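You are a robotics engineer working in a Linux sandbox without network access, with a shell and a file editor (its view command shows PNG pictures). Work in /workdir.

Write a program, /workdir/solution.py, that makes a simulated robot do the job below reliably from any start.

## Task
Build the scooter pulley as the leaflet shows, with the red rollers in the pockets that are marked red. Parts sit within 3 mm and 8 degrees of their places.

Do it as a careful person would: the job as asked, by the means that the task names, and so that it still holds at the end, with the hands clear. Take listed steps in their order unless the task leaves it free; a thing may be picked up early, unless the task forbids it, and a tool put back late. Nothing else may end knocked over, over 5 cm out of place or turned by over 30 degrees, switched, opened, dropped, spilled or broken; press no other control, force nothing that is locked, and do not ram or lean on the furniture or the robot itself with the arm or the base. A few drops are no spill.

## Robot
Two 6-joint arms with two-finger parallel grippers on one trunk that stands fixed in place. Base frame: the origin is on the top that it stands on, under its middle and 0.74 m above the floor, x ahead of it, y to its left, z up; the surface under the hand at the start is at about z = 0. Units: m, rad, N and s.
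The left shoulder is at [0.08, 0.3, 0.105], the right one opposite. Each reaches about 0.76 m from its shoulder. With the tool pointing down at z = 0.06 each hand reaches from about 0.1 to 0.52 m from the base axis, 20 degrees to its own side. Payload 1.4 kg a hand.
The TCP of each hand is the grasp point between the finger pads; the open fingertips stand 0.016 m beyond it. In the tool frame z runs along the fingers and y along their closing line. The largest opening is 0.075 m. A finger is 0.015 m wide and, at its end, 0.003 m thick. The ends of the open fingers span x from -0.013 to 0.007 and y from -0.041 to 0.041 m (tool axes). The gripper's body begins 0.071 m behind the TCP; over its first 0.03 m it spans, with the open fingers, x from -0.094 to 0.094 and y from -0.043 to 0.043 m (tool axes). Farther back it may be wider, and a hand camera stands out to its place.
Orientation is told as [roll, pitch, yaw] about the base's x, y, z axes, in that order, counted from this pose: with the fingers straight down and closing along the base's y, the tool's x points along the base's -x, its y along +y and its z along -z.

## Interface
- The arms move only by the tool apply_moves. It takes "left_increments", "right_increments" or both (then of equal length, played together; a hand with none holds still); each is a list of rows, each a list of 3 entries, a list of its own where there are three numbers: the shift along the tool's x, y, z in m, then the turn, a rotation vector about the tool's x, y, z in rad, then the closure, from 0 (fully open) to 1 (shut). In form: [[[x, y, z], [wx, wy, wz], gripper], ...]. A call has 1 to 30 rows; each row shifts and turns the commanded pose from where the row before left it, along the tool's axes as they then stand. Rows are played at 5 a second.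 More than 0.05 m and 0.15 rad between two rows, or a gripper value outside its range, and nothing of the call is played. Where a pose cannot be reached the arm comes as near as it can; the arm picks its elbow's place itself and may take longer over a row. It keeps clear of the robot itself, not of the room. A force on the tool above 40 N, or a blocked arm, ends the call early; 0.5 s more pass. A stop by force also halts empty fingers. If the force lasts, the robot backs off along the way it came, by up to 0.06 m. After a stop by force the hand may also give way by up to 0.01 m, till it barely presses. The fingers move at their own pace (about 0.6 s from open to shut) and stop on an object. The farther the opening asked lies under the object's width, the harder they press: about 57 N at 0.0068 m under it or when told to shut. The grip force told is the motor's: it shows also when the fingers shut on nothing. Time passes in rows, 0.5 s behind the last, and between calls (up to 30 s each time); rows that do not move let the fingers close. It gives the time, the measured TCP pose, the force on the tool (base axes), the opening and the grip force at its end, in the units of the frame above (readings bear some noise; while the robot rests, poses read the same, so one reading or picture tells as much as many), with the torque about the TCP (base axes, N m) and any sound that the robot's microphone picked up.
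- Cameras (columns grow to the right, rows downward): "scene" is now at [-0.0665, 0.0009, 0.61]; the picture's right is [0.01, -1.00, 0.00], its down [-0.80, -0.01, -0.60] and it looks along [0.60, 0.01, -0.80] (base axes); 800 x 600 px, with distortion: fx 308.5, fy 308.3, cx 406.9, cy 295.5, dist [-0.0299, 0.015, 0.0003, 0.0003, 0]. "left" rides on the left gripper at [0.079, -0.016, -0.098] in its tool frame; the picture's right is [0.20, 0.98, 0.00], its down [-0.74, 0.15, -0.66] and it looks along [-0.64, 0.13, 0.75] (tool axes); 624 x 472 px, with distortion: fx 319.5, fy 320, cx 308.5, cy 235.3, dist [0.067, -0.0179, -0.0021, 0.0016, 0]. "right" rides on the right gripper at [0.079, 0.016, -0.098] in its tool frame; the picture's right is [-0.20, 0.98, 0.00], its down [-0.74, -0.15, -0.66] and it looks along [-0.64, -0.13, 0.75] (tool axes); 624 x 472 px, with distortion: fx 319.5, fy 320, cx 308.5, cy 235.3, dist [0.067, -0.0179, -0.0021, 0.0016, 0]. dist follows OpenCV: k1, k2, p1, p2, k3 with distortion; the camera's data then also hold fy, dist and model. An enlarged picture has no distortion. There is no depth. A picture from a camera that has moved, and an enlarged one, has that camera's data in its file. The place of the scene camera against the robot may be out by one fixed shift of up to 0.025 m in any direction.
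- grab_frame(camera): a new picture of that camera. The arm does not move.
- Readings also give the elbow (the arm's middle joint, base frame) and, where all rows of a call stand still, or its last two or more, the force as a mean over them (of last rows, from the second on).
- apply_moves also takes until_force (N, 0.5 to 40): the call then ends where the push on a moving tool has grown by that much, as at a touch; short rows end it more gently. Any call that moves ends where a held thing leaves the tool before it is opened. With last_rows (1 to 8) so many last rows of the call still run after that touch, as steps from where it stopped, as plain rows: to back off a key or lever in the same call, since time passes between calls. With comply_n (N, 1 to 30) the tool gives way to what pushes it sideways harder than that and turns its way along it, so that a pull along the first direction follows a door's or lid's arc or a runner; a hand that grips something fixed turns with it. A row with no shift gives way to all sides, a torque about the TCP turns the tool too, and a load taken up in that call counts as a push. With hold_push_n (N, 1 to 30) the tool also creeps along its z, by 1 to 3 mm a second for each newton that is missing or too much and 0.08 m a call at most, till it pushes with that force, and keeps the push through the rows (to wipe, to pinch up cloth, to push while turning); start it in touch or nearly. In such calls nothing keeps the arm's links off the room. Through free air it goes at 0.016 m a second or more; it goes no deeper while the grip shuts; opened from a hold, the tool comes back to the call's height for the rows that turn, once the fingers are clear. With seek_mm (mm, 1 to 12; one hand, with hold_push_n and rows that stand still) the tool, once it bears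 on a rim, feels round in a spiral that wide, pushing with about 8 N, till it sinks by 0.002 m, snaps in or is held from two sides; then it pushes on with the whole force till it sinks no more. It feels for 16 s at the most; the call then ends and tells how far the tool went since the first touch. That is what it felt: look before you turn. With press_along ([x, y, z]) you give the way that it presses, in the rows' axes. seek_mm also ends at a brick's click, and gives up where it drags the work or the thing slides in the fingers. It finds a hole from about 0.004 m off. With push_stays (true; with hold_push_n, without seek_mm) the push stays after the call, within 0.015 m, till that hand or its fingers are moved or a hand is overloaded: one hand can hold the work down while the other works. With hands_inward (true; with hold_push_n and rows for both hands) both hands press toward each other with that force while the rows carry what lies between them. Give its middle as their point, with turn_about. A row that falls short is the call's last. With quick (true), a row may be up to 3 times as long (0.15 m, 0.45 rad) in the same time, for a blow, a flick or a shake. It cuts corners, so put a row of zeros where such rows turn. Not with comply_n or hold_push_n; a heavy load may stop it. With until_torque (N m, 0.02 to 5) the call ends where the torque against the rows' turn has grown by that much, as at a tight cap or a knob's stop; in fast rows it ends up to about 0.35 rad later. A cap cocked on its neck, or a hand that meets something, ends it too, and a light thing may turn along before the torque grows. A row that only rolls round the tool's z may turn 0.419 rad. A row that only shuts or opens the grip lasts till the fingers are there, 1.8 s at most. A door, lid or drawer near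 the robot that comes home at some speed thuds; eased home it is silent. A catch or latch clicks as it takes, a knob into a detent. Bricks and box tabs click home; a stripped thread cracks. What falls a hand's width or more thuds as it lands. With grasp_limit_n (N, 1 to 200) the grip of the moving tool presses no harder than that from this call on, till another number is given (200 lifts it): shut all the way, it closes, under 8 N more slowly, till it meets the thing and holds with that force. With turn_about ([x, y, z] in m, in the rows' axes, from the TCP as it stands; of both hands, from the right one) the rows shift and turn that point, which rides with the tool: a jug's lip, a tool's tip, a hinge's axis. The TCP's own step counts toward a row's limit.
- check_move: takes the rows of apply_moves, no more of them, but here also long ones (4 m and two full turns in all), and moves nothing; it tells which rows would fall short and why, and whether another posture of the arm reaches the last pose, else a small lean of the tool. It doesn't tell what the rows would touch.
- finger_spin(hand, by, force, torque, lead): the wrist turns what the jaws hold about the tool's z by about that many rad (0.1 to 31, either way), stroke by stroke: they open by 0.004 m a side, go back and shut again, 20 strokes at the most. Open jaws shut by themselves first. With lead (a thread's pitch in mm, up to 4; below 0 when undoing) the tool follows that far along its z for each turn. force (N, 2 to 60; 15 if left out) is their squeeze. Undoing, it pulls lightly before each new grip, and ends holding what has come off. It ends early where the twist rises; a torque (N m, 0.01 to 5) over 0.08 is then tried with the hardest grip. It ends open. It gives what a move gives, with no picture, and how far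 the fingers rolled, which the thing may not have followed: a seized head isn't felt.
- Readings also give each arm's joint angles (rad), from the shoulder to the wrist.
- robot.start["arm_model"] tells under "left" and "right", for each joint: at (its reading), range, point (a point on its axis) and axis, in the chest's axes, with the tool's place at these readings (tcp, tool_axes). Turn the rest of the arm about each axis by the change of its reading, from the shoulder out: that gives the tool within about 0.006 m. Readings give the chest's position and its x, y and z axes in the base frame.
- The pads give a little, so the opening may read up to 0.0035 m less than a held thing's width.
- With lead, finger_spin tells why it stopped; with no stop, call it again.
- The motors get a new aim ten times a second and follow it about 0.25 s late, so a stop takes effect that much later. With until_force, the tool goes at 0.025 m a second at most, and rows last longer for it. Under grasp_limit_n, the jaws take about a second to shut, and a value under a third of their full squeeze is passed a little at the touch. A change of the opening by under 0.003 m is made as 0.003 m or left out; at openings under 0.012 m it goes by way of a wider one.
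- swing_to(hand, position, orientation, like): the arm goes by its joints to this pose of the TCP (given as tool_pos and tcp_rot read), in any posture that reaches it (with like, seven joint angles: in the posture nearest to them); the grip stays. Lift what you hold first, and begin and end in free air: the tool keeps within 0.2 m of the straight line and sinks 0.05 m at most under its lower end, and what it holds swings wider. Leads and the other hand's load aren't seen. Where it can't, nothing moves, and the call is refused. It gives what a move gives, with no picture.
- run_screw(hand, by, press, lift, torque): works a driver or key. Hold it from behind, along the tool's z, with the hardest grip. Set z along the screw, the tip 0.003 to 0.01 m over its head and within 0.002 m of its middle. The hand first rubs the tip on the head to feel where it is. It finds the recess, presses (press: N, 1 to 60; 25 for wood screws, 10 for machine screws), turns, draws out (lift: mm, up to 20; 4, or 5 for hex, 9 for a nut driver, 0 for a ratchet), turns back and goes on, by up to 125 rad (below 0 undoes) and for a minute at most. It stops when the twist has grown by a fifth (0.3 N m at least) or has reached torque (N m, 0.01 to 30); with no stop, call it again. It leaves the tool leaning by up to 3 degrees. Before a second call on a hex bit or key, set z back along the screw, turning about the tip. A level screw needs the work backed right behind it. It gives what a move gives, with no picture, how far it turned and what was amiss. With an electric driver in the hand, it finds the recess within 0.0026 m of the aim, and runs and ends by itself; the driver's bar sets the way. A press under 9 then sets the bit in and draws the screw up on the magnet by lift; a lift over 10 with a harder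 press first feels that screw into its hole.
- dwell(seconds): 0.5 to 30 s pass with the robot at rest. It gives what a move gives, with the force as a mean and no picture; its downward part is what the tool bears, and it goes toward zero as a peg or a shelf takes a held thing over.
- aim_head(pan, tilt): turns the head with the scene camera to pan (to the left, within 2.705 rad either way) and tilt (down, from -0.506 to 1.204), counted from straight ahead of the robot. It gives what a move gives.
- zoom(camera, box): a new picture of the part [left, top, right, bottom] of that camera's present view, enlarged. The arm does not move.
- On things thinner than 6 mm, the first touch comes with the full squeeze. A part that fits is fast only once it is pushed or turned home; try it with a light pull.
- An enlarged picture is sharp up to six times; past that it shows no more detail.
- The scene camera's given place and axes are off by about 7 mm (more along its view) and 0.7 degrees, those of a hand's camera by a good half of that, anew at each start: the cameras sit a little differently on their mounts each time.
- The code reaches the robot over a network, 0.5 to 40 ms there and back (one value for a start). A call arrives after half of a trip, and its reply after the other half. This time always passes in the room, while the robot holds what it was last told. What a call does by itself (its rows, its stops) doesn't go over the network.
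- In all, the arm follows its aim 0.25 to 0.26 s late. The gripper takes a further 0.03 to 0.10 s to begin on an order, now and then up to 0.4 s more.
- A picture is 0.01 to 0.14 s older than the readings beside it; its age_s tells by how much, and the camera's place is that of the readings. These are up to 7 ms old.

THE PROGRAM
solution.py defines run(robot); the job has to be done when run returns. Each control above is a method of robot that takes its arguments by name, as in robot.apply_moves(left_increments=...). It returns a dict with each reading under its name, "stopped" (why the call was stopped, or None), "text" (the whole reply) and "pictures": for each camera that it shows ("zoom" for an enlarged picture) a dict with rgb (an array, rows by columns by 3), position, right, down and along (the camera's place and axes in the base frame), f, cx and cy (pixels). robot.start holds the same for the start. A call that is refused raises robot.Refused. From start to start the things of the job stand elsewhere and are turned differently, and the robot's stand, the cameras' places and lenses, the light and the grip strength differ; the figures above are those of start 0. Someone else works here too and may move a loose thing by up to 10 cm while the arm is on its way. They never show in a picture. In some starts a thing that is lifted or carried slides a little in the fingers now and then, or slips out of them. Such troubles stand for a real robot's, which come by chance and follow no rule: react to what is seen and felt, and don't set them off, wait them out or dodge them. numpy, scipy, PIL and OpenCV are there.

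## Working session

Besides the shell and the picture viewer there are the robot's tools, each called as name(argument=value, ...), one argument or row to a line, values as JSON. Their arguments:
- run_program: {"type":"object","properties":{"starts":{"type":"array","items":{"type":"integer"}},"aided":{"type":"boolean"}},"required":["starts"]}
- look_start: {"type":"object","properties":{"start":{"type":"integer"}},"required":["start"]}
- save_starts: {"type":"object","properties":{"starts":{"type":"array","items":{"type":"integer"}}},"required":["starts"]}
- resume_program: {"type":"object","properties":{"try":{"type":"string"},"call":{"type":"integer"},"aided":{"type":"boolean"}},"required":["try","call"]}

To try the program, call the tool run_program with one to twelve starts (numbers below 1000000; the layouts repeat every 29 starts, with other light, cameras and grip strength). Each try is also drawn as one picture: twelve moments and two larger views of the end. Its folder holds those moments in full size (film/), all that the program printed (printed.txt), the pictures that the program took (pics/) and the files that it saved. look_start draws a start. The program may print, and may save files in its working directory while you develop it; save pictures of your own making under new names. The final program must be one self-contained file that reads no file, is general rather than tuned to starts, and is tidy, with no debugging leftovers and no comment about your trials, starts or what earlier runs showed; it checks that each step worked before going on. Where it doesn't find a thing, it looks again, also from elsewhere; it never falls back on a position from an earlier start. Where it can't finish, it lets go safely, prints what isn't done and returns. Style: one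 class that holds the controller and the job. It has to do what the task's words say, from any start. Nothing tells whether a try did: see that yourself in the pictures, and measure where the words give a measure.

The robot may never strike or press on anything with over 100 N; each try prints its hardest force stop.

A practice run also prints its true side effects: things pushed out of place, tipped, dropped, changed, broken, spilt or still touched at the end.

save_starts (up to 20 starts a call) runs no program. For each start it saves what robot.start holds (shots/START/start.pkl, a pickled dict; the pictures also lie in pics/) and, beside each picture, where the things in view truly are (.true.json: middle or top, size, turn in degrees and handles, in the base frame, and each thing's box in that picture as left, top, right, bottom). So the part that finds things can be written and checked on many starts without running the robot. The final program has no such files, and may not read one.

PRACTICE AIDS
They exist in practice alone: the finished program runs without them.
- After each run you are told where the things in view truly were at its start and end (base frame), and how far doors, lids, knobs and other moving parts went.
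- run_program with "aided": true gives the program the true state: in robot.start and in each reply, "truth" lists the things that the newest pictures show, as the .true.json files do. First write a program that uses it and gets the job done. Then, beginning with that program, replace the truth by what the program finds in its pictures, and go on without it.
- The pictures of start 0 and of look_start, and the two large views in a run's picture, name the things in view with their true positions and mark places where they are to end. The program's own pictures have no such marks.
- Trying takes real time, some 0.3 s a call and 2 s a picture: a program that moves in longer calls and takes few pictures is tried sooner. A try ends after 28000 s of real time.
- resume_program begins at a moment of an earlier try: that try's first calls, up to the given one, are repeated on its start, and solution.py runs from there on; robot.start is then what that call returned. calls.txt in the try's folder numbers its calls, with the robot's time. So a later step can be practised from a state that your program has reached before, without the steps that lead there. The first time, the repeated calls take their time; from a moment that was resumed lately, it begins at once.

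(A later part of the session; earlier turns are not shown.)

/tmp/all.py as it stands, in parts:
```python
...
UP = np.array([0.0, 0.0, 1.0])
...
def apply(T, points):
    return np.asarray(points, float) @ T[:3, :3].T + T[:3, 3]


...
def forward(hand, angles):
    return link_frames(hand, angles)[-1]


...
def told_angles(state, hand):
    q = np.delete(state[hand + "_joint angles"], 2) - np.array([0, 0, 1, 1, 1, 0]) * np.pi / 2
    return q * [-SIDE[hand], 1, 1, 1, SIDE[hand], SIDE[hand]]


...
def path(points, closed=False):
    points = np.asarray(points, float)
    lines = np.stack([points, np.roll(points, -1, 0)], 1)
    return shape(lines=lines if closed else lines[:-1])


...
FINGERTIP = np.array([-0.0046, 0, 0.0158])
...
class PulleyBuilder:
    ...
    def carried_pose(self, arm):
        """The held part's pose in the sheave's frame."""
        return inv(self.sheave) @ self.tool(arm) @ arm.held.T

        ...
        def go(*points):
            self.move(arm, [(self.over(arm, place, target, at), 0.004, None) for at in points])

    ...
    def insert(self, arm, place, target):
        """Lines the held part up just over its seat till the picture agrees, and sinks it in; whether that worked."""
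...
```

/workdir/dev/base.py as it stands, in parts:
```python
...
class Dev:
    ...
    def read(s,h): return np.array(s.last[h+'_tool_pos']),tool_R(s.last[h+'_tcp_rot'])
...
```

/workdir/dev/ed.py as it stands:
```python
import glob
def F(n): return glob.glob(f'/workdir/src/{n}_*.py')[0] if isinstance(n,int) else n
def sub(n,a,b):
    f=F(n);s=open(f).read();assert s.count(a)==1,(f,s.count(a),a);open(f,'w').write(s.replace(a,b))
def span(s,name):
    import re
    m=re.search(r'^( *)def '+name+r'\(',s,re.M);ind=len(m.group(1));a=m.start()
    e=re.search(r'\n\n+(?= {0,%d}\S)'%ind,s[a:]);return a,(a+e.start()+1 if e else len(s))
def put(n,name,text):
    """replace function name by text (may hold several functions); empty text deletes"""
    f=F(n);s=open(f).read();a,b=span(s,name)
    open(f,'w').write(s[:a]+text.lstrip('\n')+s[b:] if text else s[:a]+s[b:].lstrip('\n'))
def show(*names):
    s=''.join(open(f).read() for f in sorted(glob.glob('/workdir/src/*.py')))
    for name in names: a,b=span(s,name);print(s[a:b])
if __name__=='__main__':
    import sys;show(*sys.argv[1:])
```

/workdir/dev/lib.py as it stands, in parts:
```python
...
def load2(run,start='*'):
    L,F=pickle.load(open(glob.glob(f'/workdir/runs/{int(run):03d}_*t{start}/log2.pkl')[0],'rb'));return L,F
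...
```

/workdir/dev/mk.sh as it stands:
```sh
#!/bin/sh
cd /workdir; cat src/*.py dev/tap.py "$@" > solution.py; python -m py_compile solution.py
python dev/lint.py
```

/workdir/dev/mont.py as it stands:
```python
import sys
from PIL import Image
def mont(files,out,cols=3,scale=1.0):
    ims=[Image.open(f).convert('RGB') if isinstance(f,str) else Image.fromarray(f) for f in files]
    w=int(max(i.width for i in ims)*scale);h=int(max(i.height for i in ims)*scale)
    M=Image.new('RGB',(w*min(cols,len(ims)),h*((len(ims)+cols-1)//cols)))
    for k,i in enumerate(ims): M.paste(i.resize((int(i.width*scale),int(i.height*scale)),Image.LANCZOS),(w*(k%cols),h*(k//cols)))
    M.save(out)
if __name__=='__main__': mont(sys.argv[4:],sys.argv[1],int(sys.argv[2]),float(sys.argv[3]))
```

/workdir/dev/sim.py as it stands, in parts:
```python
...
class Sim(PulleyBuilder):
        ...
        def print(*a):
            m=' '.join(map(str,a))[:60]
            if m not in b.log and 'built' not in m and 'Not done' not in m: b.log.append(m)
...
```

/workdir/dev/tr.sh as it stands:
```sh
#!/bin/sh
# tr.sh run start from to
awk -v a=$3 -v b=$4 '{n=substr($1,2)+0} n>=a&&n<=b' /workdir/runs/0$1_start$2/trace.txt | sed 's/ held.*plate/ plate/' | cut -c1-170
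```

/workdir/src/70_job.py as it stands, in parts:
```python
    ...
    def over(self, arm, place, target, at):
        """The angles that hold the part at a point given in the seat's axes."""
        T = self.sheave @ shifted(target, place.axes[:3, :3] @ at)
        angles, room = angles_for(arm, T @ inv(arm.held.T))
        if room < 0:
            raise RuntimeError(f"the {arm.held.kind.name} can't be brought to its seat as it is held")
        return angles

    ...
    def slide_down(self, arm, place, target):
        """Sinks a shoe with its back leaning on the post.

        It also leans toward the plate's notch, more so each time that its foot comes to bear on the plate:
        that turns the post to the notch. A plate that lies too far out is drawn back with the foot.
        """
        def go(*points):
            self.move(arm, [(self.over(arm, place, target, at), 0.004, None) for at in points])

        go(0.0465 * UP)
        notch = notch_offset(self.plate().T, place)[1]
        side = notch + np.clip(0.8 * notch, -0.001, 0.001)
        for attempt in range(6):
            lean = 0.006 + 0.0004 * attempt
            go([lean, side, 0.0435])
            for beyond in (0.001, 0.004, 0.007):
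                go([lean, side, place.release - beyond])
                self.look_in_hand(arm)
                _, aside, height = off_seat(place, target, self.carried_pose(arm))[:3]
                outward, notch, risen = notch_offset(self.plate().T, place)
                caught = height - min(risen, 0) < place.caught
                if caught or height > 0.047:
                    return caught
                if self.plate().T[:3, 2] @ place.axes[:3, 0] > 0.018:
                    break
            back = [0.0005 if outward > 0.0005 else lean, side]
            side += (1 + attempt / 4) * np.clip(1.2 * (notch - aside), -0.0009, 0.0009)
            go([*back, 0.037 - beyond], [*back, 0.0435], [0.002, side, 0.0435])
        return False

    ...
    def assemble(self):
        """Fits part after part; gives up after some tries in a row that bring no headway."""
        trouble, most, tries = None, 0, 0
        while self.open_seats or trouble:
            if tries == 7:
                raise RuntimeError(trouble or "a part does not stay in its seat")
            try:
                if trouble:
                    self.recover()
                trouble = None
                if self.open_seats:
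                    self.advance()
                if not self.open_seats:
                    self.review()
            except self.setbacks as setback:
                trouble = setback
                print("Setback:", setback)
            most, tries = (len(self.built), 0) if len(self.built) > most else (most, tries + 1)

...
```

run_program(
  starts=[27,30,57,53,51,83],
  aided=true,
)

```text
start 27: the program ran to its end; ended at 1256 s after 706 calls; force stops 0; side effects: none; picture: runs/030_start27/film.png
truly, at the start (base frame, m): red roller middle [0.409, 0.02, 0.024], turned -90.0 degrees; yellow roller middle [0.659, 0.019, 0.024], turned -90.0 degrees; red roller middle [0.354, 0.02, 0.024], turned -90.0 degrees; yellow roller middle [0.714, 0.018, 0.024], turned -90.0 degrees; red roller middle [0.299, 0.02, 0.024], turned -90.0 degrees; yellow roller middle [0.769, 0.018, 0.024], turned -90.0 degrees; pulley boss middle [0.348, -0.186, 0.029], turned 110.0 degrees; ramp plate middle [0.768, -0.102, 0.03], turned 180.0 degrees; guide shoe middle [0.385, -0.104, 0.023], turned -39.0 degrees; guide shoe middle [0.602, -0.196, 0.023], turned 142.0 degrees; guide shoe middle [0.22, -0.061, 0.023], turned 56.0 degrees; leaflet middle [0.536, -0.323, 0.133], turned 180.0 degrees; pulley board middle [0.534, -0.066, 0.015], turned 180.0 degrees; pulley sheave middle [0.534, -0.046, 0.037], turned 180.0 degrees
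truly, at the end (base frame, m): yellow roller middle [0.497, -0.045, 0.034], turned 63.0 degrees; yellow roller middle [0.495, -0.001, 0.034], turned 122.0 degrees; red roller middle [0.483, -0.024, 0.034], turned 3.0 degrees; yellow roller middle [0.534, -0.021, 0.034], turned 1.0 degrees; pulley boss middle [0.508, -0.022, 0.029], turned 155.0 degrees; ramp plate middle [0.509, -0.022, 0.051], turned -57.0 degrees; guide shoe middle [0.475, -0.044, 0.049], turned -147.0 degrees; guide shoe middle [0.545, -0.04, 0.049], turned -27.0 degrees; guide shoe middle [0.506, 0.019, 0.049], turned 93.0 degrees; leaflet middle [0.536, -0.323, 0.133], turned 180.0 degrees; pulley board middle [0.508, -0.042, 0.015], turned 180.0 degrees; pulley sheave middle [0.509, -0.022, 0.037], turned -177.0 degrees
[83] Setback: the red roller is no longer where it was seen
[199] found seated
[259] Setback: the fingers did not get the yellow roller
[334] drew board [-28.5,28.1,-0.0] now [507.8,-16.0] -179.35
[349] Setback: the fingers did not get the yellow roller
[703] The pulley is built.

start 30: the program ran to its end; ended at 1074 s after 650 calls; force stops 0; side effects: none; picture: runs/030_start30/film.png
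truly, at the start (base frame, m): red roller middle [0.383, 0.01, 0.024], turned -91.0 degrees; yellow roller middle [0.633, 0.004, 0.024], turned -91.0 degrees; red roller middle [0.328, 0.011, 0.024], turned -91.0 degrees; yellow roller middle [0.688, 0.002, 0.024], turned -91.0 degrees; red roller middle [0.273, 0.012, 0.024], turned -91.0 degrees; yellow roller middle [0.743, 0.001, 0.024], turned -91.0 degrees; pulley boss middle [0.363, -0.131, 0.029], turned -87.0 degrees; ramp plate middle [0.74, -0.119, 0.03], turned 179.0 degrees; guide shoe middle [0.381, -0.204, 0.023], turned -97.0 degrees; guide shoe middle [0.622, -0.139, 0.023], turned 145.0 degrees; guide shoe middle [0.2, -0.093, 0.023], turned 52.0 degrees; leaflet middle [0.526, -0.333, 0.133], turned 179.0 degrees; pulley board middle [0.506, -0.079, 0.015], turned 179.0 degrees; pulley sheave middle [0.507, -0.059, 0.037], turned 179.0 degrees
truly, at the end (base frame, m): yellow roller middle [0.495, -0.081, 0.034], turned -120.0 degrees; yellow roller middle [0.533, -0.059, 0.034], turned 0.0 degrees; red roller middle [0.481, -0.059, 0.034], turned 1.0 degrees; yellow roller middle [0.494, -0.037, 0.034], turned 119.0 degrees; pulley boss middle [0.507, -0.059, 0.029], turned -141.0 degrees; ramp plate middle [0.507, -0.06, 0.051], turned -180.0 degrees; guide shoe middle [0.506, -0.019, 0.049], turned 91.0 degrees; guide shoe middle [0.397, -0.094, 0.023], turned 90.0 degrees; guide shoe middle [0.472, -0.079, 0.049], turned -149.0 degrees; leaflet middle [0.526, -0.333, 0.133], turned 179.0 degrees; pulley board middle [0.506, -0.079, 0.015], turned 179.0 degrees; pulley sheave middle [0.507, -0.059, 0.037], turned -179.0 degrees
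[525] Setback: the guide shoe can't be brought to its seat as it is held
[552] Setback: the guide shoe can't be brought to its seat as it is held
[606] Setback: the guide shoe does not go into its seat
[648] Stopped: a part does not stay in its seat
[648] Not done: guide shoe

start 57: the program ran to its end; ended at 509 s after 292 calls; force stops 0; side effects: none; picture: runs/030_start57/film.png
truly, at the start (base frame, m): red roller middle [0.201, 0.034, 0.024], turned -42.0 degrees; yellow roller middle [0.369, 0.22, 0.024], turned -42.0 degrees; red roller middle [0.164, -0.006, 0.024], turned -42.0 degrees; yellow roller middle [0.405, 0.261, 0.024], turned -42.0 degrees; red roller middle [0.127, -0.047, 0.024], turned -42.0 degrees; yellow roller middle [0.442, 0.302, 0.024], turned -42.0 degrees; pulley boss middle [0.5, 0.075, 0.029], turned 100.0 degrees; ramp plate middle [0.532, 0.221, 0.03], turned -132.0 degrees; guide shoe middle [0.256, -0.081, 0.023], turned -134.0 degrees; guide shoe middle [0.391, 0.188, 0.023], turned -153.0 degrees; guide shoe middle [0.149, -0.071, 0.023], turned 121.0 degrees; pulley sheave middle [0.333, 0.084, 0.037], turned -132.0 degrees; pulley board middle [0.348, 0.07, 0.015], turned -132.0 degrees; leaflet middle [0.537, -0.1, 0.133], turned -132.0 degrees
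truly, at the end (base frame, m): yellow roller middle [0.308, 0.088, 0.034], turned 168.0 degrees; yellow roller middle [0.35, 0.103, 0.034], turned -132.0 degrees; yellow roller middle [0.341, 0.059, 0.034], turned -72.0 degrees; pulley boss middle [0.333, 0.084, 0.029], turned 82.0 degrees; ramp plate middle [0.333, 0.083, 0.051], turned -132.0 degrees; guide shoe middle [0.371, 0.095, 0.049], turned 18.0 degrees; guide shoe middle [0.304, 0.11, 0.049], turned 138.0 degrees; guide shoe middle [0.325, 0.044, 0.049], turned -103.0 degrees
[37] Setback: the boss is no longer where it was seen
[290] The pulley is built.

start 53: the program ran to its end; ended at 549 s after 316 calls; force stops 0; side effects: none; picture: runs/030_start53/film.png
truly, at the start (base frame, m): red roller middle [0.26, 0.091, 0.024], turned -45.0 degrees; yellow roller middle [0.436, 0.268, 0.024], turned -45.0 degrees; red roller middle [0.222, 0.052, 0.024], turned -45.0 degrees; yellow roller middle [0.475, 0.308, 0.024], turned -45.0 degrees; red roller middle [0.183, 0.013, 0.024], turned -45.0 degrees; yellow roller middle [0.514, 0.347, 0.024], turned -45.0 degrees; pulley boss middle [0.404, -0.01, 0.029], turned 58.0 degrees; ramp plate middle [0.599, 0.262, 0.03], turned -135.0 degrees; guide shoe middle [0.422, -0.059, 0.023], turned -126.0 degrees; guide shoe middle [0.317, 0.095, 0.023], turned 52.0 degrees; guide shoe middle [0.143, -0.082, 0.023], turned -92.0 degrees; pulley sheave middle [0.395, 0.134, 0.037], turned -135.0 degrees; pulley board middle [0.409, 0.12, 0.015], turned -135.0 degrees; leaflet middle [0.601, -0.053, 0.133], turned -135.0 degrees
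truly, at the end (base frame, m): yellow roller middle [0.369, 0.14, 0.034], turned -16.0 degrees; yellow roller middle [0.413, 0.151, 0.034], turned 43.0 degrees; yellow roller middle [0.401, 0.108, 0.034], turned 104.0 degrees; pulley boss middle [0.395, 0.133, 0.029], turned 67.0 degrees; ramp plate middle [0.395, 0.133, 0.051], turned -136.0 degrees; guide shoe middle [0.366, 0.163, 0.049], turned 134.0 degrees; guide shoe middle [0.383, 0.094, 0.049], turned -106.0 degrees; guide shoe middle [0.434, 0.143, 0.049], turned 14.0 degrees
[313] The pulley is built.

start 51: the program ran to its end; ended at 524 s after 308 calls; force stops 0; side effects: none; picture: runs/030_start51/film.png
truly, at the start (base frame, m): red roller middle [0.472, -0.298, 0.024], turned 52.0 degrees; yellow roller middle [0.276, -0.143, 0.024], turned 52.0 degrees; red roller middle [0.515, -0.332, 0.024], turned 52.0 degrees; yellow roller middle [0.233, -0.109, 0.024], turned 52.0 degrees; red roller middle [0.558, -0.366, 0.024], turned 52.0 degrees; yellow roller middle [0.19, -0.075, 0.024], turned 52.0 degrees; pulley boss middle [0.364, -0.096, 0.029], turned -132.0 degrees; ramp plate middle [0.264, 0.02, 0.03], turned -38.0 degrees; guide shoe middle [0.619, -0.162, 0.023], turned -77.0 degrees; guide shoe middle [0.572, -0.318, 0.023], turned -68.0 degrees; guide shoe middle [0.691, -0.232, 0.023], turned -154.0 degrees; leaflet middle [0.623, 0.017, 0.133], turned -38.0 degrees; pulley board middle [0.427, -0.154, 0.015], turned -38.0 degrees; pulley sheave middle [0.414, -0.169, 0.037], turned -38.0 degrees
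truly, at the end (base frame, m): pulley boss middle [0.414, -0.169, 0.029], turned -136.0 degrees; ramp plate middle [0.414, -0.169, 0.051], turned 83.0 degrees; guide shoe middle [0.39, -0.202, 0.049], turned -127.0 degrees; guide shoe middle [0.398, -0.132, 0.049], turned 113.0 degrees; guide shoe middle [0.454, -0.174, 0.049], turned -7.0 degrees; leaflet middle [0.623, 0.017, 0.133], turned -38.0 degrees; pulley board middle [0.427, -0.154, 0.015], turned -38.0 degrees; pulley sheave middle [0.414, -0.169, 0.037], turned -36.0 degrees
[305] The pulley is built.

start 83: the program ran to its end; ended at 861 s after 503 calls; force stops 0; side effects: none; picture: runs/030_start83/film.png
truly, at the start (base frame, m): red roller middle [0.371, 0.01, 0.024], turned -93.0 degrees; yellow roller middle [0.62, -0.005, 0.024], turned -93.0 degrees; red roller middle [0.316, 0.013, 0.024], turned -93.0 degrees; yellow roller middle [0.675, -0.008, 0.024], turned -93.0 degrees; red roller middle [0.261, 0.017, 0.024], turned -93.0 degrees; yellow roller middle [0.73, -0.011, 0.024], turned -93.0 degrees; pulley boss middle [0.358, -0.123, 0.029], turned 92.0 degrees; ramp plate middle [0.723, -0.131, 0.03], turned 177.0 degrees; guide shoe middle [0.467, -0.169, 0.023], turned -2.0 degrees; guide shoe middle [0.375, -0.027, 0.023], turned 5.0 degrees; guide shoe middle [0.216, -0.051, 0.023], turned 65.0 degrees; leaflet middle [0.483, -0.347, 0.133], turned 179.0 degrees; pulley board middle [0.49, -0.082, 0.015], turned 177.0 degrees; pulley sheave middle [0.492, -0.062, 0.037], turned 177.0 degrees
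truly, at the end (base frame, m): red roller middle [0.466, -0.062, 0.034], turned -2.0 degrees; yellow roller middle [0.477, -0.085, 0.034], turned 58.0 degrees; yellow roller middle [0.48, -0.04, 0.034], turned -63.0 degrees; pulley boss middle [0.492, -0.063, 0.029], turned -45.0 degrees; ramp plate middle [0.491, -0.063, 0.051], turned 178.0 degrees; guide shoe middle [0.526, -0.085, 0.049], turned -32.0 degrees; guide shoe middle [0.456, -0.082, 0.049], turned -152.0 degrees; guide shoe middle [0.493, -0.022, 0.049], turned 88.0 degrees; leaflet middle [0.483, -0.347, 0.133], turned 179.0 degrees; pulley board middle [0.49, -0.082, 0.015], turned 177.0 degrees; pulley sheave middle [0.492, -0.063, 0.037], turned 178.0 degrees
[198] Setback: the red roller does not go into its seat
[501] The pulley is built.
```

```bash
cd /workdir; sh dev/tr.sh 30 30 400 650
```

```text
[400]   miss [3.8,1.2,50.9,0.5,0.5,0.0] q 0.81 0.84 plate [-0.4,0.5,28.4,-0.4,0.3,1.6] notch [-0.4,1.7,-0.3]
[402]   miss [-0.6,-1.0,54.4,0.0,-0.5,-0.4] q 0.81 0.83 plate [-0.5,0.5,28.2,0.0,0.3,1.4] notch [-0.5,1.5,-0.5]
[407]   miss [0.2,0.0,53.6,-0.1,-0.3,0.0] q 0.8 0.84 plate [-0.5,0.4,28.2,-0.0,0.4,1.4] notch [-0.6,1.4,-0.6]
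[411]   miss [3.3,-0.1,38.3,-0.0,-0.2,-0.7] q 0.81 0.84 plate [-0.4,0.5,28.3,-0.1,0.6,1.3] notch [-0.4,1.4,-0.6]
[413]   miss [3.3,-0.1,38.3,-0.3,-0.1,-0.3] q 0.82 0.84 plate [-0.3,0.4,28.3,-0.0,0.7,1.2] notch [-0.3,1.2,-0.7]
[415]   miss [3.3,-0.1,38.2,-0.5,-0.4,-0.4] q 0.81 0.84 plate [-0.3,0.4,28.3,0.0,0.7,1.2] notch [-0.3,1.2,-0.7]
[419]   miss [3.3,0.4,38.0,-0.6,0.1,-0.7] q 0.83 0.85 plate [-0.2,0.4,28.4,0.1,0.4,0.8] notch [-0.2,0.9,-0.4]
[421]   miss [3.3,0.3,38.0,-0.5,0.2,-0.6] q 0.83 0.85 plate [-0.2,0.4,28.4,0.1,0.5,0.6] notch [-0.2,0.9,-0.4]
[423]   miss [3.3,0.3,38.0,-0.6,0.1,-0.6] q 0.83 0.85 plate [-0.1,0.5,28.4,0.2,0.5,0.7] notch [-0.1,0.9,-0.4]
[427]   miss [3.4,0.1,34.7,-0.0,-0.7,-1.6] q 0.83 0.83 plate [-0.2,0.6,28.3,-0.1,0.6,-0.1] notch [-0.2,0.6,-0.6]
[427]   lower True [3.4,0.1,34.7,-0.0,-0.7,-1.6] [0.3, -1.0, 1.4]
[432]   seat True [3.1,0.3,35.0,1.3,-2.4,-0.9] 0.8 [0.71 0.85 0.83 0.84 0.82] plate [-0.2,0.6,28.2,-0.0,0.3,-0.2] notch [-0.2,0.5,-0.5]
[436] sight gui0.94[-197.9,236.8,5.9]/0
[438] == picked guide shoe right RELAY cost 4.78 gap 12.2 at [-5.1,0.0,10.4] t 708.5
[449] sight gui0.90[-116.5,87.7,5.4]/0
[451] == picked guide shoe right  cost 0.78 gap 15.1 at [-5.7,0.0,15.1] t 735.4
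[454]   miss [1.9,-4.8,67.4,-0.4,-0.5,0.2] q 0.81 0.87 plate [-0.1,0.6,28.5,0.1,-0.0,-0.8] notch [0.6,-0.8,0.1]
[459]   miss [0.5,-0.9,52.6,0.0,-0.2,0.0] q 0.8 0.87 plate [-0.1,0.4,28.3,-0.0,-0.0,-0.8] notch [0.4,-0.7,-0.3]
[461]   miss [-0.0,-0.2,53.1,-0.1,-0.1,0.1] q 0.8 0.87 plate [-0.1,0.4,28.3,0.0,-0.0,-0.8] notch [0.4,-0.7,-0.2]
[465]   miss [2.9,-0.2,34.4,-0.2,0.5,0.1] q 0.8 0.79 plate [-0.1,0.6,28.5,-1.0,-0.6,-0.6] notch [0.6,-0.6,-0.8]
[465]   lower True [2.9,-0.2,34.4,-0.2,0.5,0.1] [1.3, -0.3, 0.3]
[470]   seat True [2.7,-0.2,33.8,0.7,1.0,-0.6] 0.79 [0.74 0.74 0.74 0.74 0.74 0.84 0.84 0.84 0.82] plate [-0.0,0.3,28.3,-0.0,-0.1,-0.4] notch [0.3,-0.4,-0.3]
[474] sight gui0.91[-0.5,-143.3,7.0]/0
[476] sight gui0.91[-0.8,-143.7,7.7]/0
[479] == picked guide shoe right RELAY cost 6.41 gap 12.2 at [-1.8,0.0,13.6] t 776.9
[491] sight gui0.90[-86.1,63.2,6.4]/0
[493] == picked guide shoe right  cost 0.65 gap 15.1 at [-4.6,0.0,17.1] t 805.5
[493]   noskim
[497]   miss [-2.3,0.9,66.0,-0.3,0.4,-0.3] q 0.77 0.86 plate [0.3,0.8,28.1,1.3,-0.4,-0.2] notch [-0.8,-0.3,-1.3]
[501]   miss [-1.2,0.9,51.1,-0.1,-0.1,0.3] q 0.75 0.86 plate [0.4,0.8,28.0,1.1,-0.3,-0.2] notch [-0.9,-0.1,-1.3]
[505]   miss [1.1,-0.1,52.7,-0.0,0.2,0.2] q 0.77 0.84 plate [0.5,0.8,28.0,0.9,-0.4,0.0] notch [-0.9,0.0,-1.2]
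[509]   miss [3.4,0.4,38.6,-0.1,0.1,-0.1] q 0.77 0.86 plate [-0.5,0.7,29.0,-0.7,-0.2,-0.6] notch [-0.4,-1.2,0.8]
[511]   miss [3.4,0.2,39.0,0.8,-0.1,-0.1] q 0.78 0.85 plate [-0.6,0.6,28.8,-0.7,-0.8,-0.7] notch [-0.2,-1.3,0.4]
[513]   miss [3.4,0.3,38.8,0.6,-0.5,-0.2] q 0.77 0.86 plate [-0.6,0.6,28.8,-0.4,-0.7,-0.8] notch [-0.3,-1.4,0.3]
[517]   miss [9.4,3.2,53.5,1.0,-2.6,-0.6] q 0.76 0.86 plate [0.4,0.5,28.7,-0.3,0.3,2.8] notch [-0.7,2.1,0.5]
[517]   lower False [9.4,3.2,53.5,1.0,-2.6,-0.6] [-0.8, 2.8, 6.0]
[520]   miss [0.1,-0.4,47.9,0.5,1.3,0.2] q 0.79 0.83 plate [0.6,0.8,28.1,0.8,-0.4,0.5] notch [-1.0,0.5,-1.0]
[524]   miss [3.3,0.4,38.5,-0.5,-0.3,-0.1] q 0.75 0.87 plate [0.6,0.7,28.1,1.1,-0.6,0.1] notch [-0.9,0.2,-1.3]
[525] Setback: the guide shoe can't be brought to its seat as it is held
[537] sight gui0.89[-26.3,94.6,8.4]/0
[539] == picked guide shoe right  cost 0.37 gap 15.1 at [-6.1,0.0,16.6] t 883.0
[539]   noskim
[542]   miss [1.2,1.6,68.0,-0.3,-0.9,0.3] q 0.71 0.85 plate [0.7,0.7,28.3,0.2,-0.2,0.5] notch [-0.9,0.6,-0.4]
[544]   miss [0.4,0.0,51.6,0.4,-0.1,-0.4] q 0.72 0.86 plate [0.8,0.7,28.2,0.6,-0.2,0.4] notch [-1.0,0.5,-0.7]
[548]   miss [3.1,0.4,38.5,-0.4,1.4,-0.4] q 0.74 0.89 plate [0.6,0.7,28.1,1.5,-0.8,-0.4] notch [-0.9,-0.1,-1.6]
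[552]   miss [3.4,0.3,36.6,0.5,-0.3,-0.1] q 0.74 0.83 plate [0.6,0.6,28.2,0.6,-0.4,-0.8] notch [-0.9,-0.3,-0.8]
[552] Setback: the guide shoe can't be brought to its seat as it is held
[552]   noskim
[565] sight gui0.89[-61.5,76.2,7.4]/0
[568] == picked guide shoe right  cost 1.3 gap 15.1 at [-4.0,-0.0,17.6] t 944.7
[568]   noskim
[572]   miss [-6.4,-4.2,65.9,-0.4,1.0,0.7] q 0.72 0.86 plate [0.4,0.3,28.3,0.1,-0.0,0.1] notch [-0.5,0.3,-0.2]
[575]   miss [-0.3,1.6,52.6,0.1,0.2,-0.3] q 0.78 0.84 plate [0.4,0.4,28.3,-0.1,-0.0,-0.2] notch [-0.5,0.0,-0.1]
[579]   miss [-0.2,0.7,53.8,-0.2,0.3,0.1] q 0.79 0.85 plate [0.3,0.2,28.3,-0.1,0.0,-0.1] notch [-0.3,0.0,-0.2]
[583]   miss [6.5,2.5,50.5,1.1,-0.8,0.1] q 0.78 0.86 plate [0.4,0.5,28.4,-0.2,-0.1,-0.2] notch [-0.6,-0.1,-0.1]
[583]   lower False [6.5,2.5,50.5,1.1,-0.8,0.1] [-0.1, 1.4, 6.0]
[588]   miss [-0.8,0.3,51.9,0.1,0.1,0.2] q 0.79 0.85 plate [0.3,0.2,28.2,-0.1,-0.0,0.2] notch [-0.3,0.3,-0.2]
[592]   miss [7.0,0.8,50.5,1.3,-1.1,-0.1] q 0.77 0.83 plate [0.4,0.4,28.3,-0.2,-0.0,0.2] notch [-0.5,0.3,-0.1]
[592]   lower False [7.0,0.8,50.5,1.3,-1.1,-0.1] [1.1, 1.8, 6.6]
[595]   miss [-1.3,-0.6,52.3,0.0,0.3,-0.0] q 0.79 0.85 plate [0.3,0.1,28.2,-0.1,-0.0,0.2] notch [-0.2,0.3,-0.2]
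[599]   miss [3.9,0.3,49.2,0.8,-0.5,0.1] q 0.79 0.84 plate [0.3,0.4,28.2,-0.3,-0.1,0.0] notch [-0.5,0.1,-0.1]
[599]   lower False [3.9,0.3,49.2,0.8,-0.5,0.1] [-0.8, 1.4, 6.4]
[599]   noskim
[606] Setback: the guide shoe does not go into its seat
[611] sight ram0.76[-1.1,5.3,27.0]/1
[615] sight ram0.69[0.1,3.4,27.7]/0
[617] == picked ramp plate right  cost 0.82 gap 25.2 at [-2.2,0.0,22.9] t 1031.1
[618]   miss [0.9,-0.2,28.2,0.1,0.1,0.0] q 0.77 0.77 held [-1.1,0.0,0.0,0.1,-0.2,0.2]  
[620]   miss [-0.6,0.6,28.2,0.4,0.2,-0.3] q 0.78 0.75 held [-1.1,0.0,0.0,0.0,-0.2,0.2]  
[625]   miss [0.5,0.3,28.2,0.0,-0.1,-0.0] q 0.77 0.76 held [-1.1,0.0,0.1,0.0,-0.2,0.2]  
[628]   miss [-0.0,0.5,28.2,0.1,0.1,-0.8] q 0.78 0.75 held [-1.1,0.0,0.1,0.0,-0.2,0.2]  
[633]   miss [-0.8,-0.1,28.2,0.0,-0.0,-0.2] q 0.77 0.74 held [-1.1,0.0,0.0,-0.1,-0.3,0.1]  
[638]   miss [0.4,-0.8,30.5,-0.2,-0.0,-0.3] q 0.77 0.75 held [-1.2,0.0,0.0,-0.1,-0.5,0.1]  
[643]   miss [-0.4,0.2,28.2,0.3,-0.2,-0.4] q 0.78 0.75 held [-1.1,0.1,0.0,-0.2,-0.5,0.1]  
[648]   seat True [-0.5,0.2,28.3,-0.0,0.1,-0.1] 0.8 [0.72 0.72 0.73] 
[648] Stopped: a part does not stay in its seat
[648] Not done: guide shoe
```

```bash
cd /workdir && cat > dev/calls.py <<'E'
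# calls.py run start from to : readings per call
exec(open('/workdir/dev/lib.py').read())
np.set_printoptions(precision=1,suppress=True,linewidth=200)
r,s,a,b=map(int,sys.argv[1:5]);L,F=load2(r,s);p0=None
for n in range(a,b+1):
    e=L[n]
    if e['r'] and 'right_finger_gap' in e['r']:
        for h in ('left','right'):
            if h+'_increments' in e['kw'] or e['kw'].get('hand')==h:
                q=told_angles(e['r'],h);p=apply(forward(h,q),FINGERTIP)*1e3
                if p0 is None: p0=p;print('origin',p0)
                print(n,h[0],len(e['kw'].get(h+'_increments',[])),p-p0,(q*1e3).round().astype(int),e['r'][h+'_finger_gap'],e['r'][h+'_contact_force'])
E
python dev/calls.py 30 30 569 599;  python dev/calls.py 30 30 543 552
```

```text
origin [509.1 -70.4  84.6]
569 r 30 [0. 0. 0.] [ 520  927 -997 -190 -237 -515] 0.0151 [0.7, -0.2, -0.4]
570 r 6 [30.3 -1.   1.5] [  517   960 -1042  -224  -380  -929] 0.0151 [2.7, 1.6, 0.6]
571 r 0 [30.6 -0.3  6.4] [  518   974 -1088  -197  -380  -927] 0.0151 [-2.5, -1.8, -1.0]
573 r 5 [37.7 -0.1 -9.3] [  517   976 -1023  -267  -396  -930] 0.0151 [4.4, 2.2, 0.7]
574 r 5 [37.9  0.4 -6. ] [  515   962 -1009  -276  -389  -939] 0.0151 [3.8, 1.8, 1.9]
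576 r 5 [ 36.2  -1.2 -11. ] [ 515  941 -950 -309 -391 -930] 0.0151 [3.5, 2.8, 1.9]
577 r 5 [36.9 -0.9 -8.1] [ 515  948 -974 -295 -392 -932] 0.0151 [3.0, 2.4, 2.3]
578 r 5 [37.4 -0.7 -4.8] [  515   955 -1000  -279  -392  -930] 0.0151 [3.8, 2.4, 0.7]
580 r 2 [37.7 -0.9 -8.4] [ 515  925 -927 -330 -394 -932] 0.0151 [2.9, 1.8, 0.2]
581 r 7 [42.3 -4.  -9.7] [ 506  922 -913 -353 -394 -925] 0.0151 [-2.1, -0.2, 0.9]
582 r 2 [ 41.6  -3.2 -10.7] [ 508  908 -882 -374 -394 -923] 0.0151 [-0.1, 1.4, 6.0]
584 r 8 [34.9 -1.3 -5.5] [ 518  927 -944 -306 -398 -937] 0.0151 [3.5, 1.1, 1.7]
585 r 5 [ 33.9  -1.1 -11.2] [ 518  929 -927 -316 -394 -935] 0.0151 [4.4, 2.5, 0.4]
586 r 5 [ 34.3  -1.  -12.2] [ 517  939 -943 -307 -391 -932] 0.0151 [3.1, 1.6, 1.2]
587 r 5 [34.7 -2.  -7.1] [ 517  913 -911 -327 -398 -939] 0.0151 [2.1, 2.9, 1.2]
589 r 2 [35.  -1.4 -9.2] [ 518  897 -871 -358 -399 -941] 0.0151 [4.0, 3.2, 1.5]
590 r 6 [40.7 -5.7 -9.1] [ 506  913 -899 -353 -399 -932] 0.0151 [-0.8, -0.2, 0.2]
591 r 4 [ 39.5  -5.2 -10.3] [ 508  878 -827 -402 -399 -932] 0.0151 [1.1, 1.8, 6.6]
593 r 8 [33.6 -2.9 -6.8] [ 515  915 -918 -316 -394 -942] 0.0151 [3.7, 2.5, 0.5]
594 r 5 [33.4 -1.8 -6.7] [ 517  911 -910 -323 -394 -942] 0.0151 [3.5, 1.3, 1.6]
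596 r 2 [34.7 -1.3 -9. ] [ 518  902 -882 -349 -398 -941] 0.0151 [0.8, -0.3, -0.2]
597 r 6 [ 39.3  -3.9 -10.6] [ 510  913 -894 -355 -398 -929] 0.0151 [-4.7, -2.6, -0.7]
598 r 4 [ 37.5  -4.5 -11.7] [ 510  887 -841 -386 -396 -929] 0.0151 [-0.8, 1.4, 6.4]
origin [533.6 -64.7  67.8]
543 r 13 [0. 0. 0.] [ 665  733 -421 -550 -422 2018] 0.0151 [-1.2, -0.8, -1.2]
545 r 2 [ 0.1 -0.1 -2. ] [ 665  733 -412 -559 -424 2025] 0.0151 [1.2, 1.8, 0.8]
546 r 4 [ 2.8 -1.5 -9.3] [ 658  749 -414 -567 -419 2035] 0.0151 [-3.0, -1.0, -0.9]
547 r 6 [  3.3  -1.2 -13.9] [ 658  750 -396 -590 -420 2037] 0.0151 [-1.6, 2.1, 4.3]
549 r 13 [  1.7   1.1 -11.4] [ 668  735 -370 -613 -436 2042] 0.0151 [1.2, 1.0, 0.0]
550 r 4 [  2.9  -1.8 -12.4] [ 661  735 -368 -613 -433 2051] 0.0151 [-2.1, 0.0, -0.9]
551 r 9 [  3.4  -1.6 -15.7] [ 661  733 -349 -637 -434 2051] 0.0151 [-2.1, 0.7, 5.0]
```

```bash
cd /workdir && cat > /tmp/e.py <<'E'
import sys;sys.path.insert(0,'dev')
from ed import *
sub(70,"        if room < 0:\n","        if room < -0.04:\n")
sub(70,'''        go(0.0465 * UP)
''','''        for height in (0.0465, 0.0435, 0.0405):
            if self.carried_pose(arm)[2, 3] > 0.048:
                go(height * UP)
''')
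sub(70,"if tries == 7:","if tries == 12:")
E
python /tmp/e.py; sh dev/tr.sh 30 83 125 225 | cut -c1-110; sh dev/tr.sh 30 27 165 200 | cut -c1-110
```

```text
[128] sight red0.91[-27.6,188.2,6.5]/90
[130] == picked red roller left  cost 0.67 gap 13.0 at [-4.1,0.0,13.5] t 210.4
[130]   noskim
[133]   miss [-0.8,-1.0,45.6,0.7,0.5,-0.5] q 0.67 0.66 held [-2.5,0.1,-0.1,-0.2,0.0,0.1]  
[137]   miss [-0.6,2.7,33.8,-0.4,0.2,0.2] q 0.67 0.69 held [-2.5,0.0,-0.1,-0.2,-0.0,0.1]  
[139]   miss [-1.9,1.0,30.8,-0.2,0.1,0.2] q 0.67 0.76 held [-1.7,-0.2,-0.9,-0.2,-0.0,0.0]  
[144]   miss [-0.1,-1.8,30.8,-0.1,0.2,0.1] q 0.67 0.71 held [-1.8,-0.2,-0.9,-0.2,-0.0,-0.0]  
[148]   miss [1.0,-0.6,32.9,0.1,0.1,-0.4] q 0.67 0.71 held [-2.4,0.1,-0.2,-0.3,-0.0,0.2]  
[150]   miss [0.4,0.1,30.8,0.3,-0.8,0.1] q 0.67 0.75 held [-1.7,-0.2,-0.9,-0.1,0.0,0.0]  
[152]   miss [0.9,0.4,30.9,0.5,-1.0,0.1] q 0.67 0.76 held [-1.7,-0.2,-1.0,-0.2,-0.0,0.1]  
[154]   miss [2.5,0.9,30.9,0.5,-1.3,0.1] q 0.66 0.78 held [-1.8,-0.2,-0.8,-0.2,-0.0,0.0]  
[154]   lower False [2.5,0.9,30.9,0.5,-1.3,0.1] [0.2, 0.2, 2.1]
[156]   miss [0.9,1.9,33.8,0.3,-0.1,0.2] q 0.67 0.67 held [-2.4,0.0,-0.2,-0.2,-0.0,0.2]  
[160]   miss [-0.5,-0.2,33.4,0.0,0.1,-0.1] q 0.67 0.69 held [-2.5,0.1,-0.2,-0.3,-0.0,0.2]  
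[162]   miss [0.8,0.6,30.8,0.1,-0.6,-0.1] q 0.68 0.8 held [-1.7,-0.2,-1.0,-0.2,-0.0,0.1]  
[164]   miss [2.6,1.1,30.8,0.3,-1.1,-0.0] q 0.67 0.76 held [-1.7,-0.2,-1.0,-0.2,-0.0,0.0]  
[166]   miss [3.2,1.4,30.9,0.5,-1.3,-0.0] q 0.67 0.78 held [-1.6,-0.2,-1.1,-0.3,-0.0,0.1]  
[166]   lower False [3.2,1.4,30.9,0.5,-1.3,-0.0] [1.1, 0.1, 1.0]
[168]   miss [0.2,0.3,30.9,-0.3,0.2,0.1] q 0.67 0.74 held [-1.8,-0.2,-0.8,-0.2,-0.0,0.0]  
[170]   miss [1.4,0.9,30.8,0.1,-0.7,-0.1] q 0.66 0.75 held [-1.8,-0.2,-0.8,-0.1,-0.0,-0.1]  
[172]   miss [3.1,1.5,30.9,0.6,-1.3,-0.0] q 0.68 0.77 held [-1.8,-0.2,-0.8,-0.2,-0.0,-0.0]  
[174]   miss [3.3,1.6,30.9,0.8,-1.6,-0.1] q 0.67 0.76 held [-1.6,-0.2,-1.0,-0.3,0.0,0.1]  
[174]   lower False [3.3,1.6,30.9,0.8,-1.6,-0.1] [1.4, 0.2, 3.5]
[176]   miss [0.8,0.4,32.6,-0.0,0.4,0.0] q 0.67 0.71 held [-2.3,0.0,-0.3,-0.2,0.0,0.1]  
[178]   miss [1.2,-0.0,30.7,-0.0,-0.5,-0.0] q 0.67 0.75 held [-1.8,-0.2,-0.8,-0.1,-0.0,-0.0]  
[180]   miss [3.2,0.4,30.8,0.3,-1.2,-0.1] q 0.67 0.78 held [-1.7,-0.2,-0.9,-0.2,-0.0,0.0]  
[182]   miss [4.8,0.9,30.8,0.5,-1.8,-0.3] q 0.67 0.77 held [-1.7,-0.2,-0.9,-0.1,0.0,0.0]  
[182]   lower False [4.8,0.9,30.8,0.5,-1.8,-0.3] [-0.2, 1.7, 2.6]
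[184]   miss [-0.8,0.2,30.7,-0.0,0.5,0.1] q 0.67 0.77 held [-1.8,-0.2,-0.8,-0.2,-0.0,-0.0]  
[186]   miss [0.7,0.3,30.8,0.3,-0.4,0.0] q 0.68 0.73 held [-1.7,-0.2,-1.0,-0.2,-0.0,0.0]  
[188]   miss [2.5,0.6,30.8,0.5,-1.3,-0.1] q 0.67 0.77 held [-1.6,-0.2,-1.0,-0.2,-0.0,0.1]  
[190]   miss [3.2,0.7,30.9,0.6,-1.5,-0.2] q 0.66 0.77 held [-1.7,-0.2,-1.0,-0.2,0.0,0.1]  
[190]   lower False [3.2,0.7,30.9,0.6,-1.5,-0.2] [0.6, -0.2, 3.7]
[190]   noskim
[198] Setback: the red roller does not go into its seat
[202] sight red0.90[29.5,103.5,5.7]/90
[204] == picked red roller left  cost 0.06 gap 13.0 at [-2.6,-0.0,14.2] t 298.1
[204]   noskim
[208]   miss [-3.3,-1.2,42.8,-0.3,0.6,0.3] q 0.67 0.73 held [1.4,0.3,1.9,0.1,0.0,0.1]  
[213]   miss [-2.0,0.7,30.0,-0.2,0.4,-0.0] q 0.68 0.73 held [2.0,0.1,1.1,0.2,0.0,0.2]  
[215]   miss [0.4,0.2,26.2,-0.0,-0.1,0.3] q 0.67 0.72 held [1.9,0.1,1.2,-0.0,0.0,0.0]  
[215]   lower True [0.4,0.2,26.2,-0.0,-0.1,0.3] [1.8, -0.4, 0.4]
[220]   seat True [-2.6,-0.1,19.2,-0.6,-0.0,-0.1] 0.69 [0.67 0.66 0.21 0.22] 
[173] sight red0.92[-5.2,141.9,6.9]/90
[175] == picked red roller left  cost 0.66 gap 13.0 at [-2.9,0.0,14.5] t 290.9
[175]   noskim
[178]   miss [-0.6,-1.8,46.1,0.3,0.8,-0.1] q 0.63 0.84 held [-2.2,0.3,0.1,-0.0,0.0,0.0]  
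[183]   miss [-0.8,2.0,36.1,-0.1,-0.2,-0.2] q 0.62 0.68 held [-2.2,0.3,0.2,-0.0,-0.0,0.1]  
[187]   miss [-0.3,0.2,33.9,-0.0,-0.2,0.0] q 0.61 0.67 held [-1.6,0.3,-0.4,-0.1,0.0,0.0]  
[189]   miss [0.2,0.3,29.8,-0.0,-0.3,-0.2] q 0.63 0.76 held [-1.2,0.0,-1.0,-0.0,-0.0,-0.0]  
[191]   miss [1.8,0.4,29.3,0.2,-0.6,-0.2] q 0.64 0.73 held [-1.3,-0.1,-0.8,-0.1,-0.0,0.1]  
[191]   lower True [1.8,0.4,29.3,0.2,-0.6,-0.2] [-0.9, -0.1, 1.0]
[196]   seat False [-4.6,-0.5,22.8,-0.2,-0.0,4.0] 0.62 [0.35 0.34 0.38 0.42] 
[199]   seat True [-1.6,0.1,18.5,0.8,0.0,-0.1] 0.72 [0.68 0.7  0.62 0.59] 
[199] found seated
```

```bash
cd /workdir && sh dev/mk.sh
```

```text
(no output)
```

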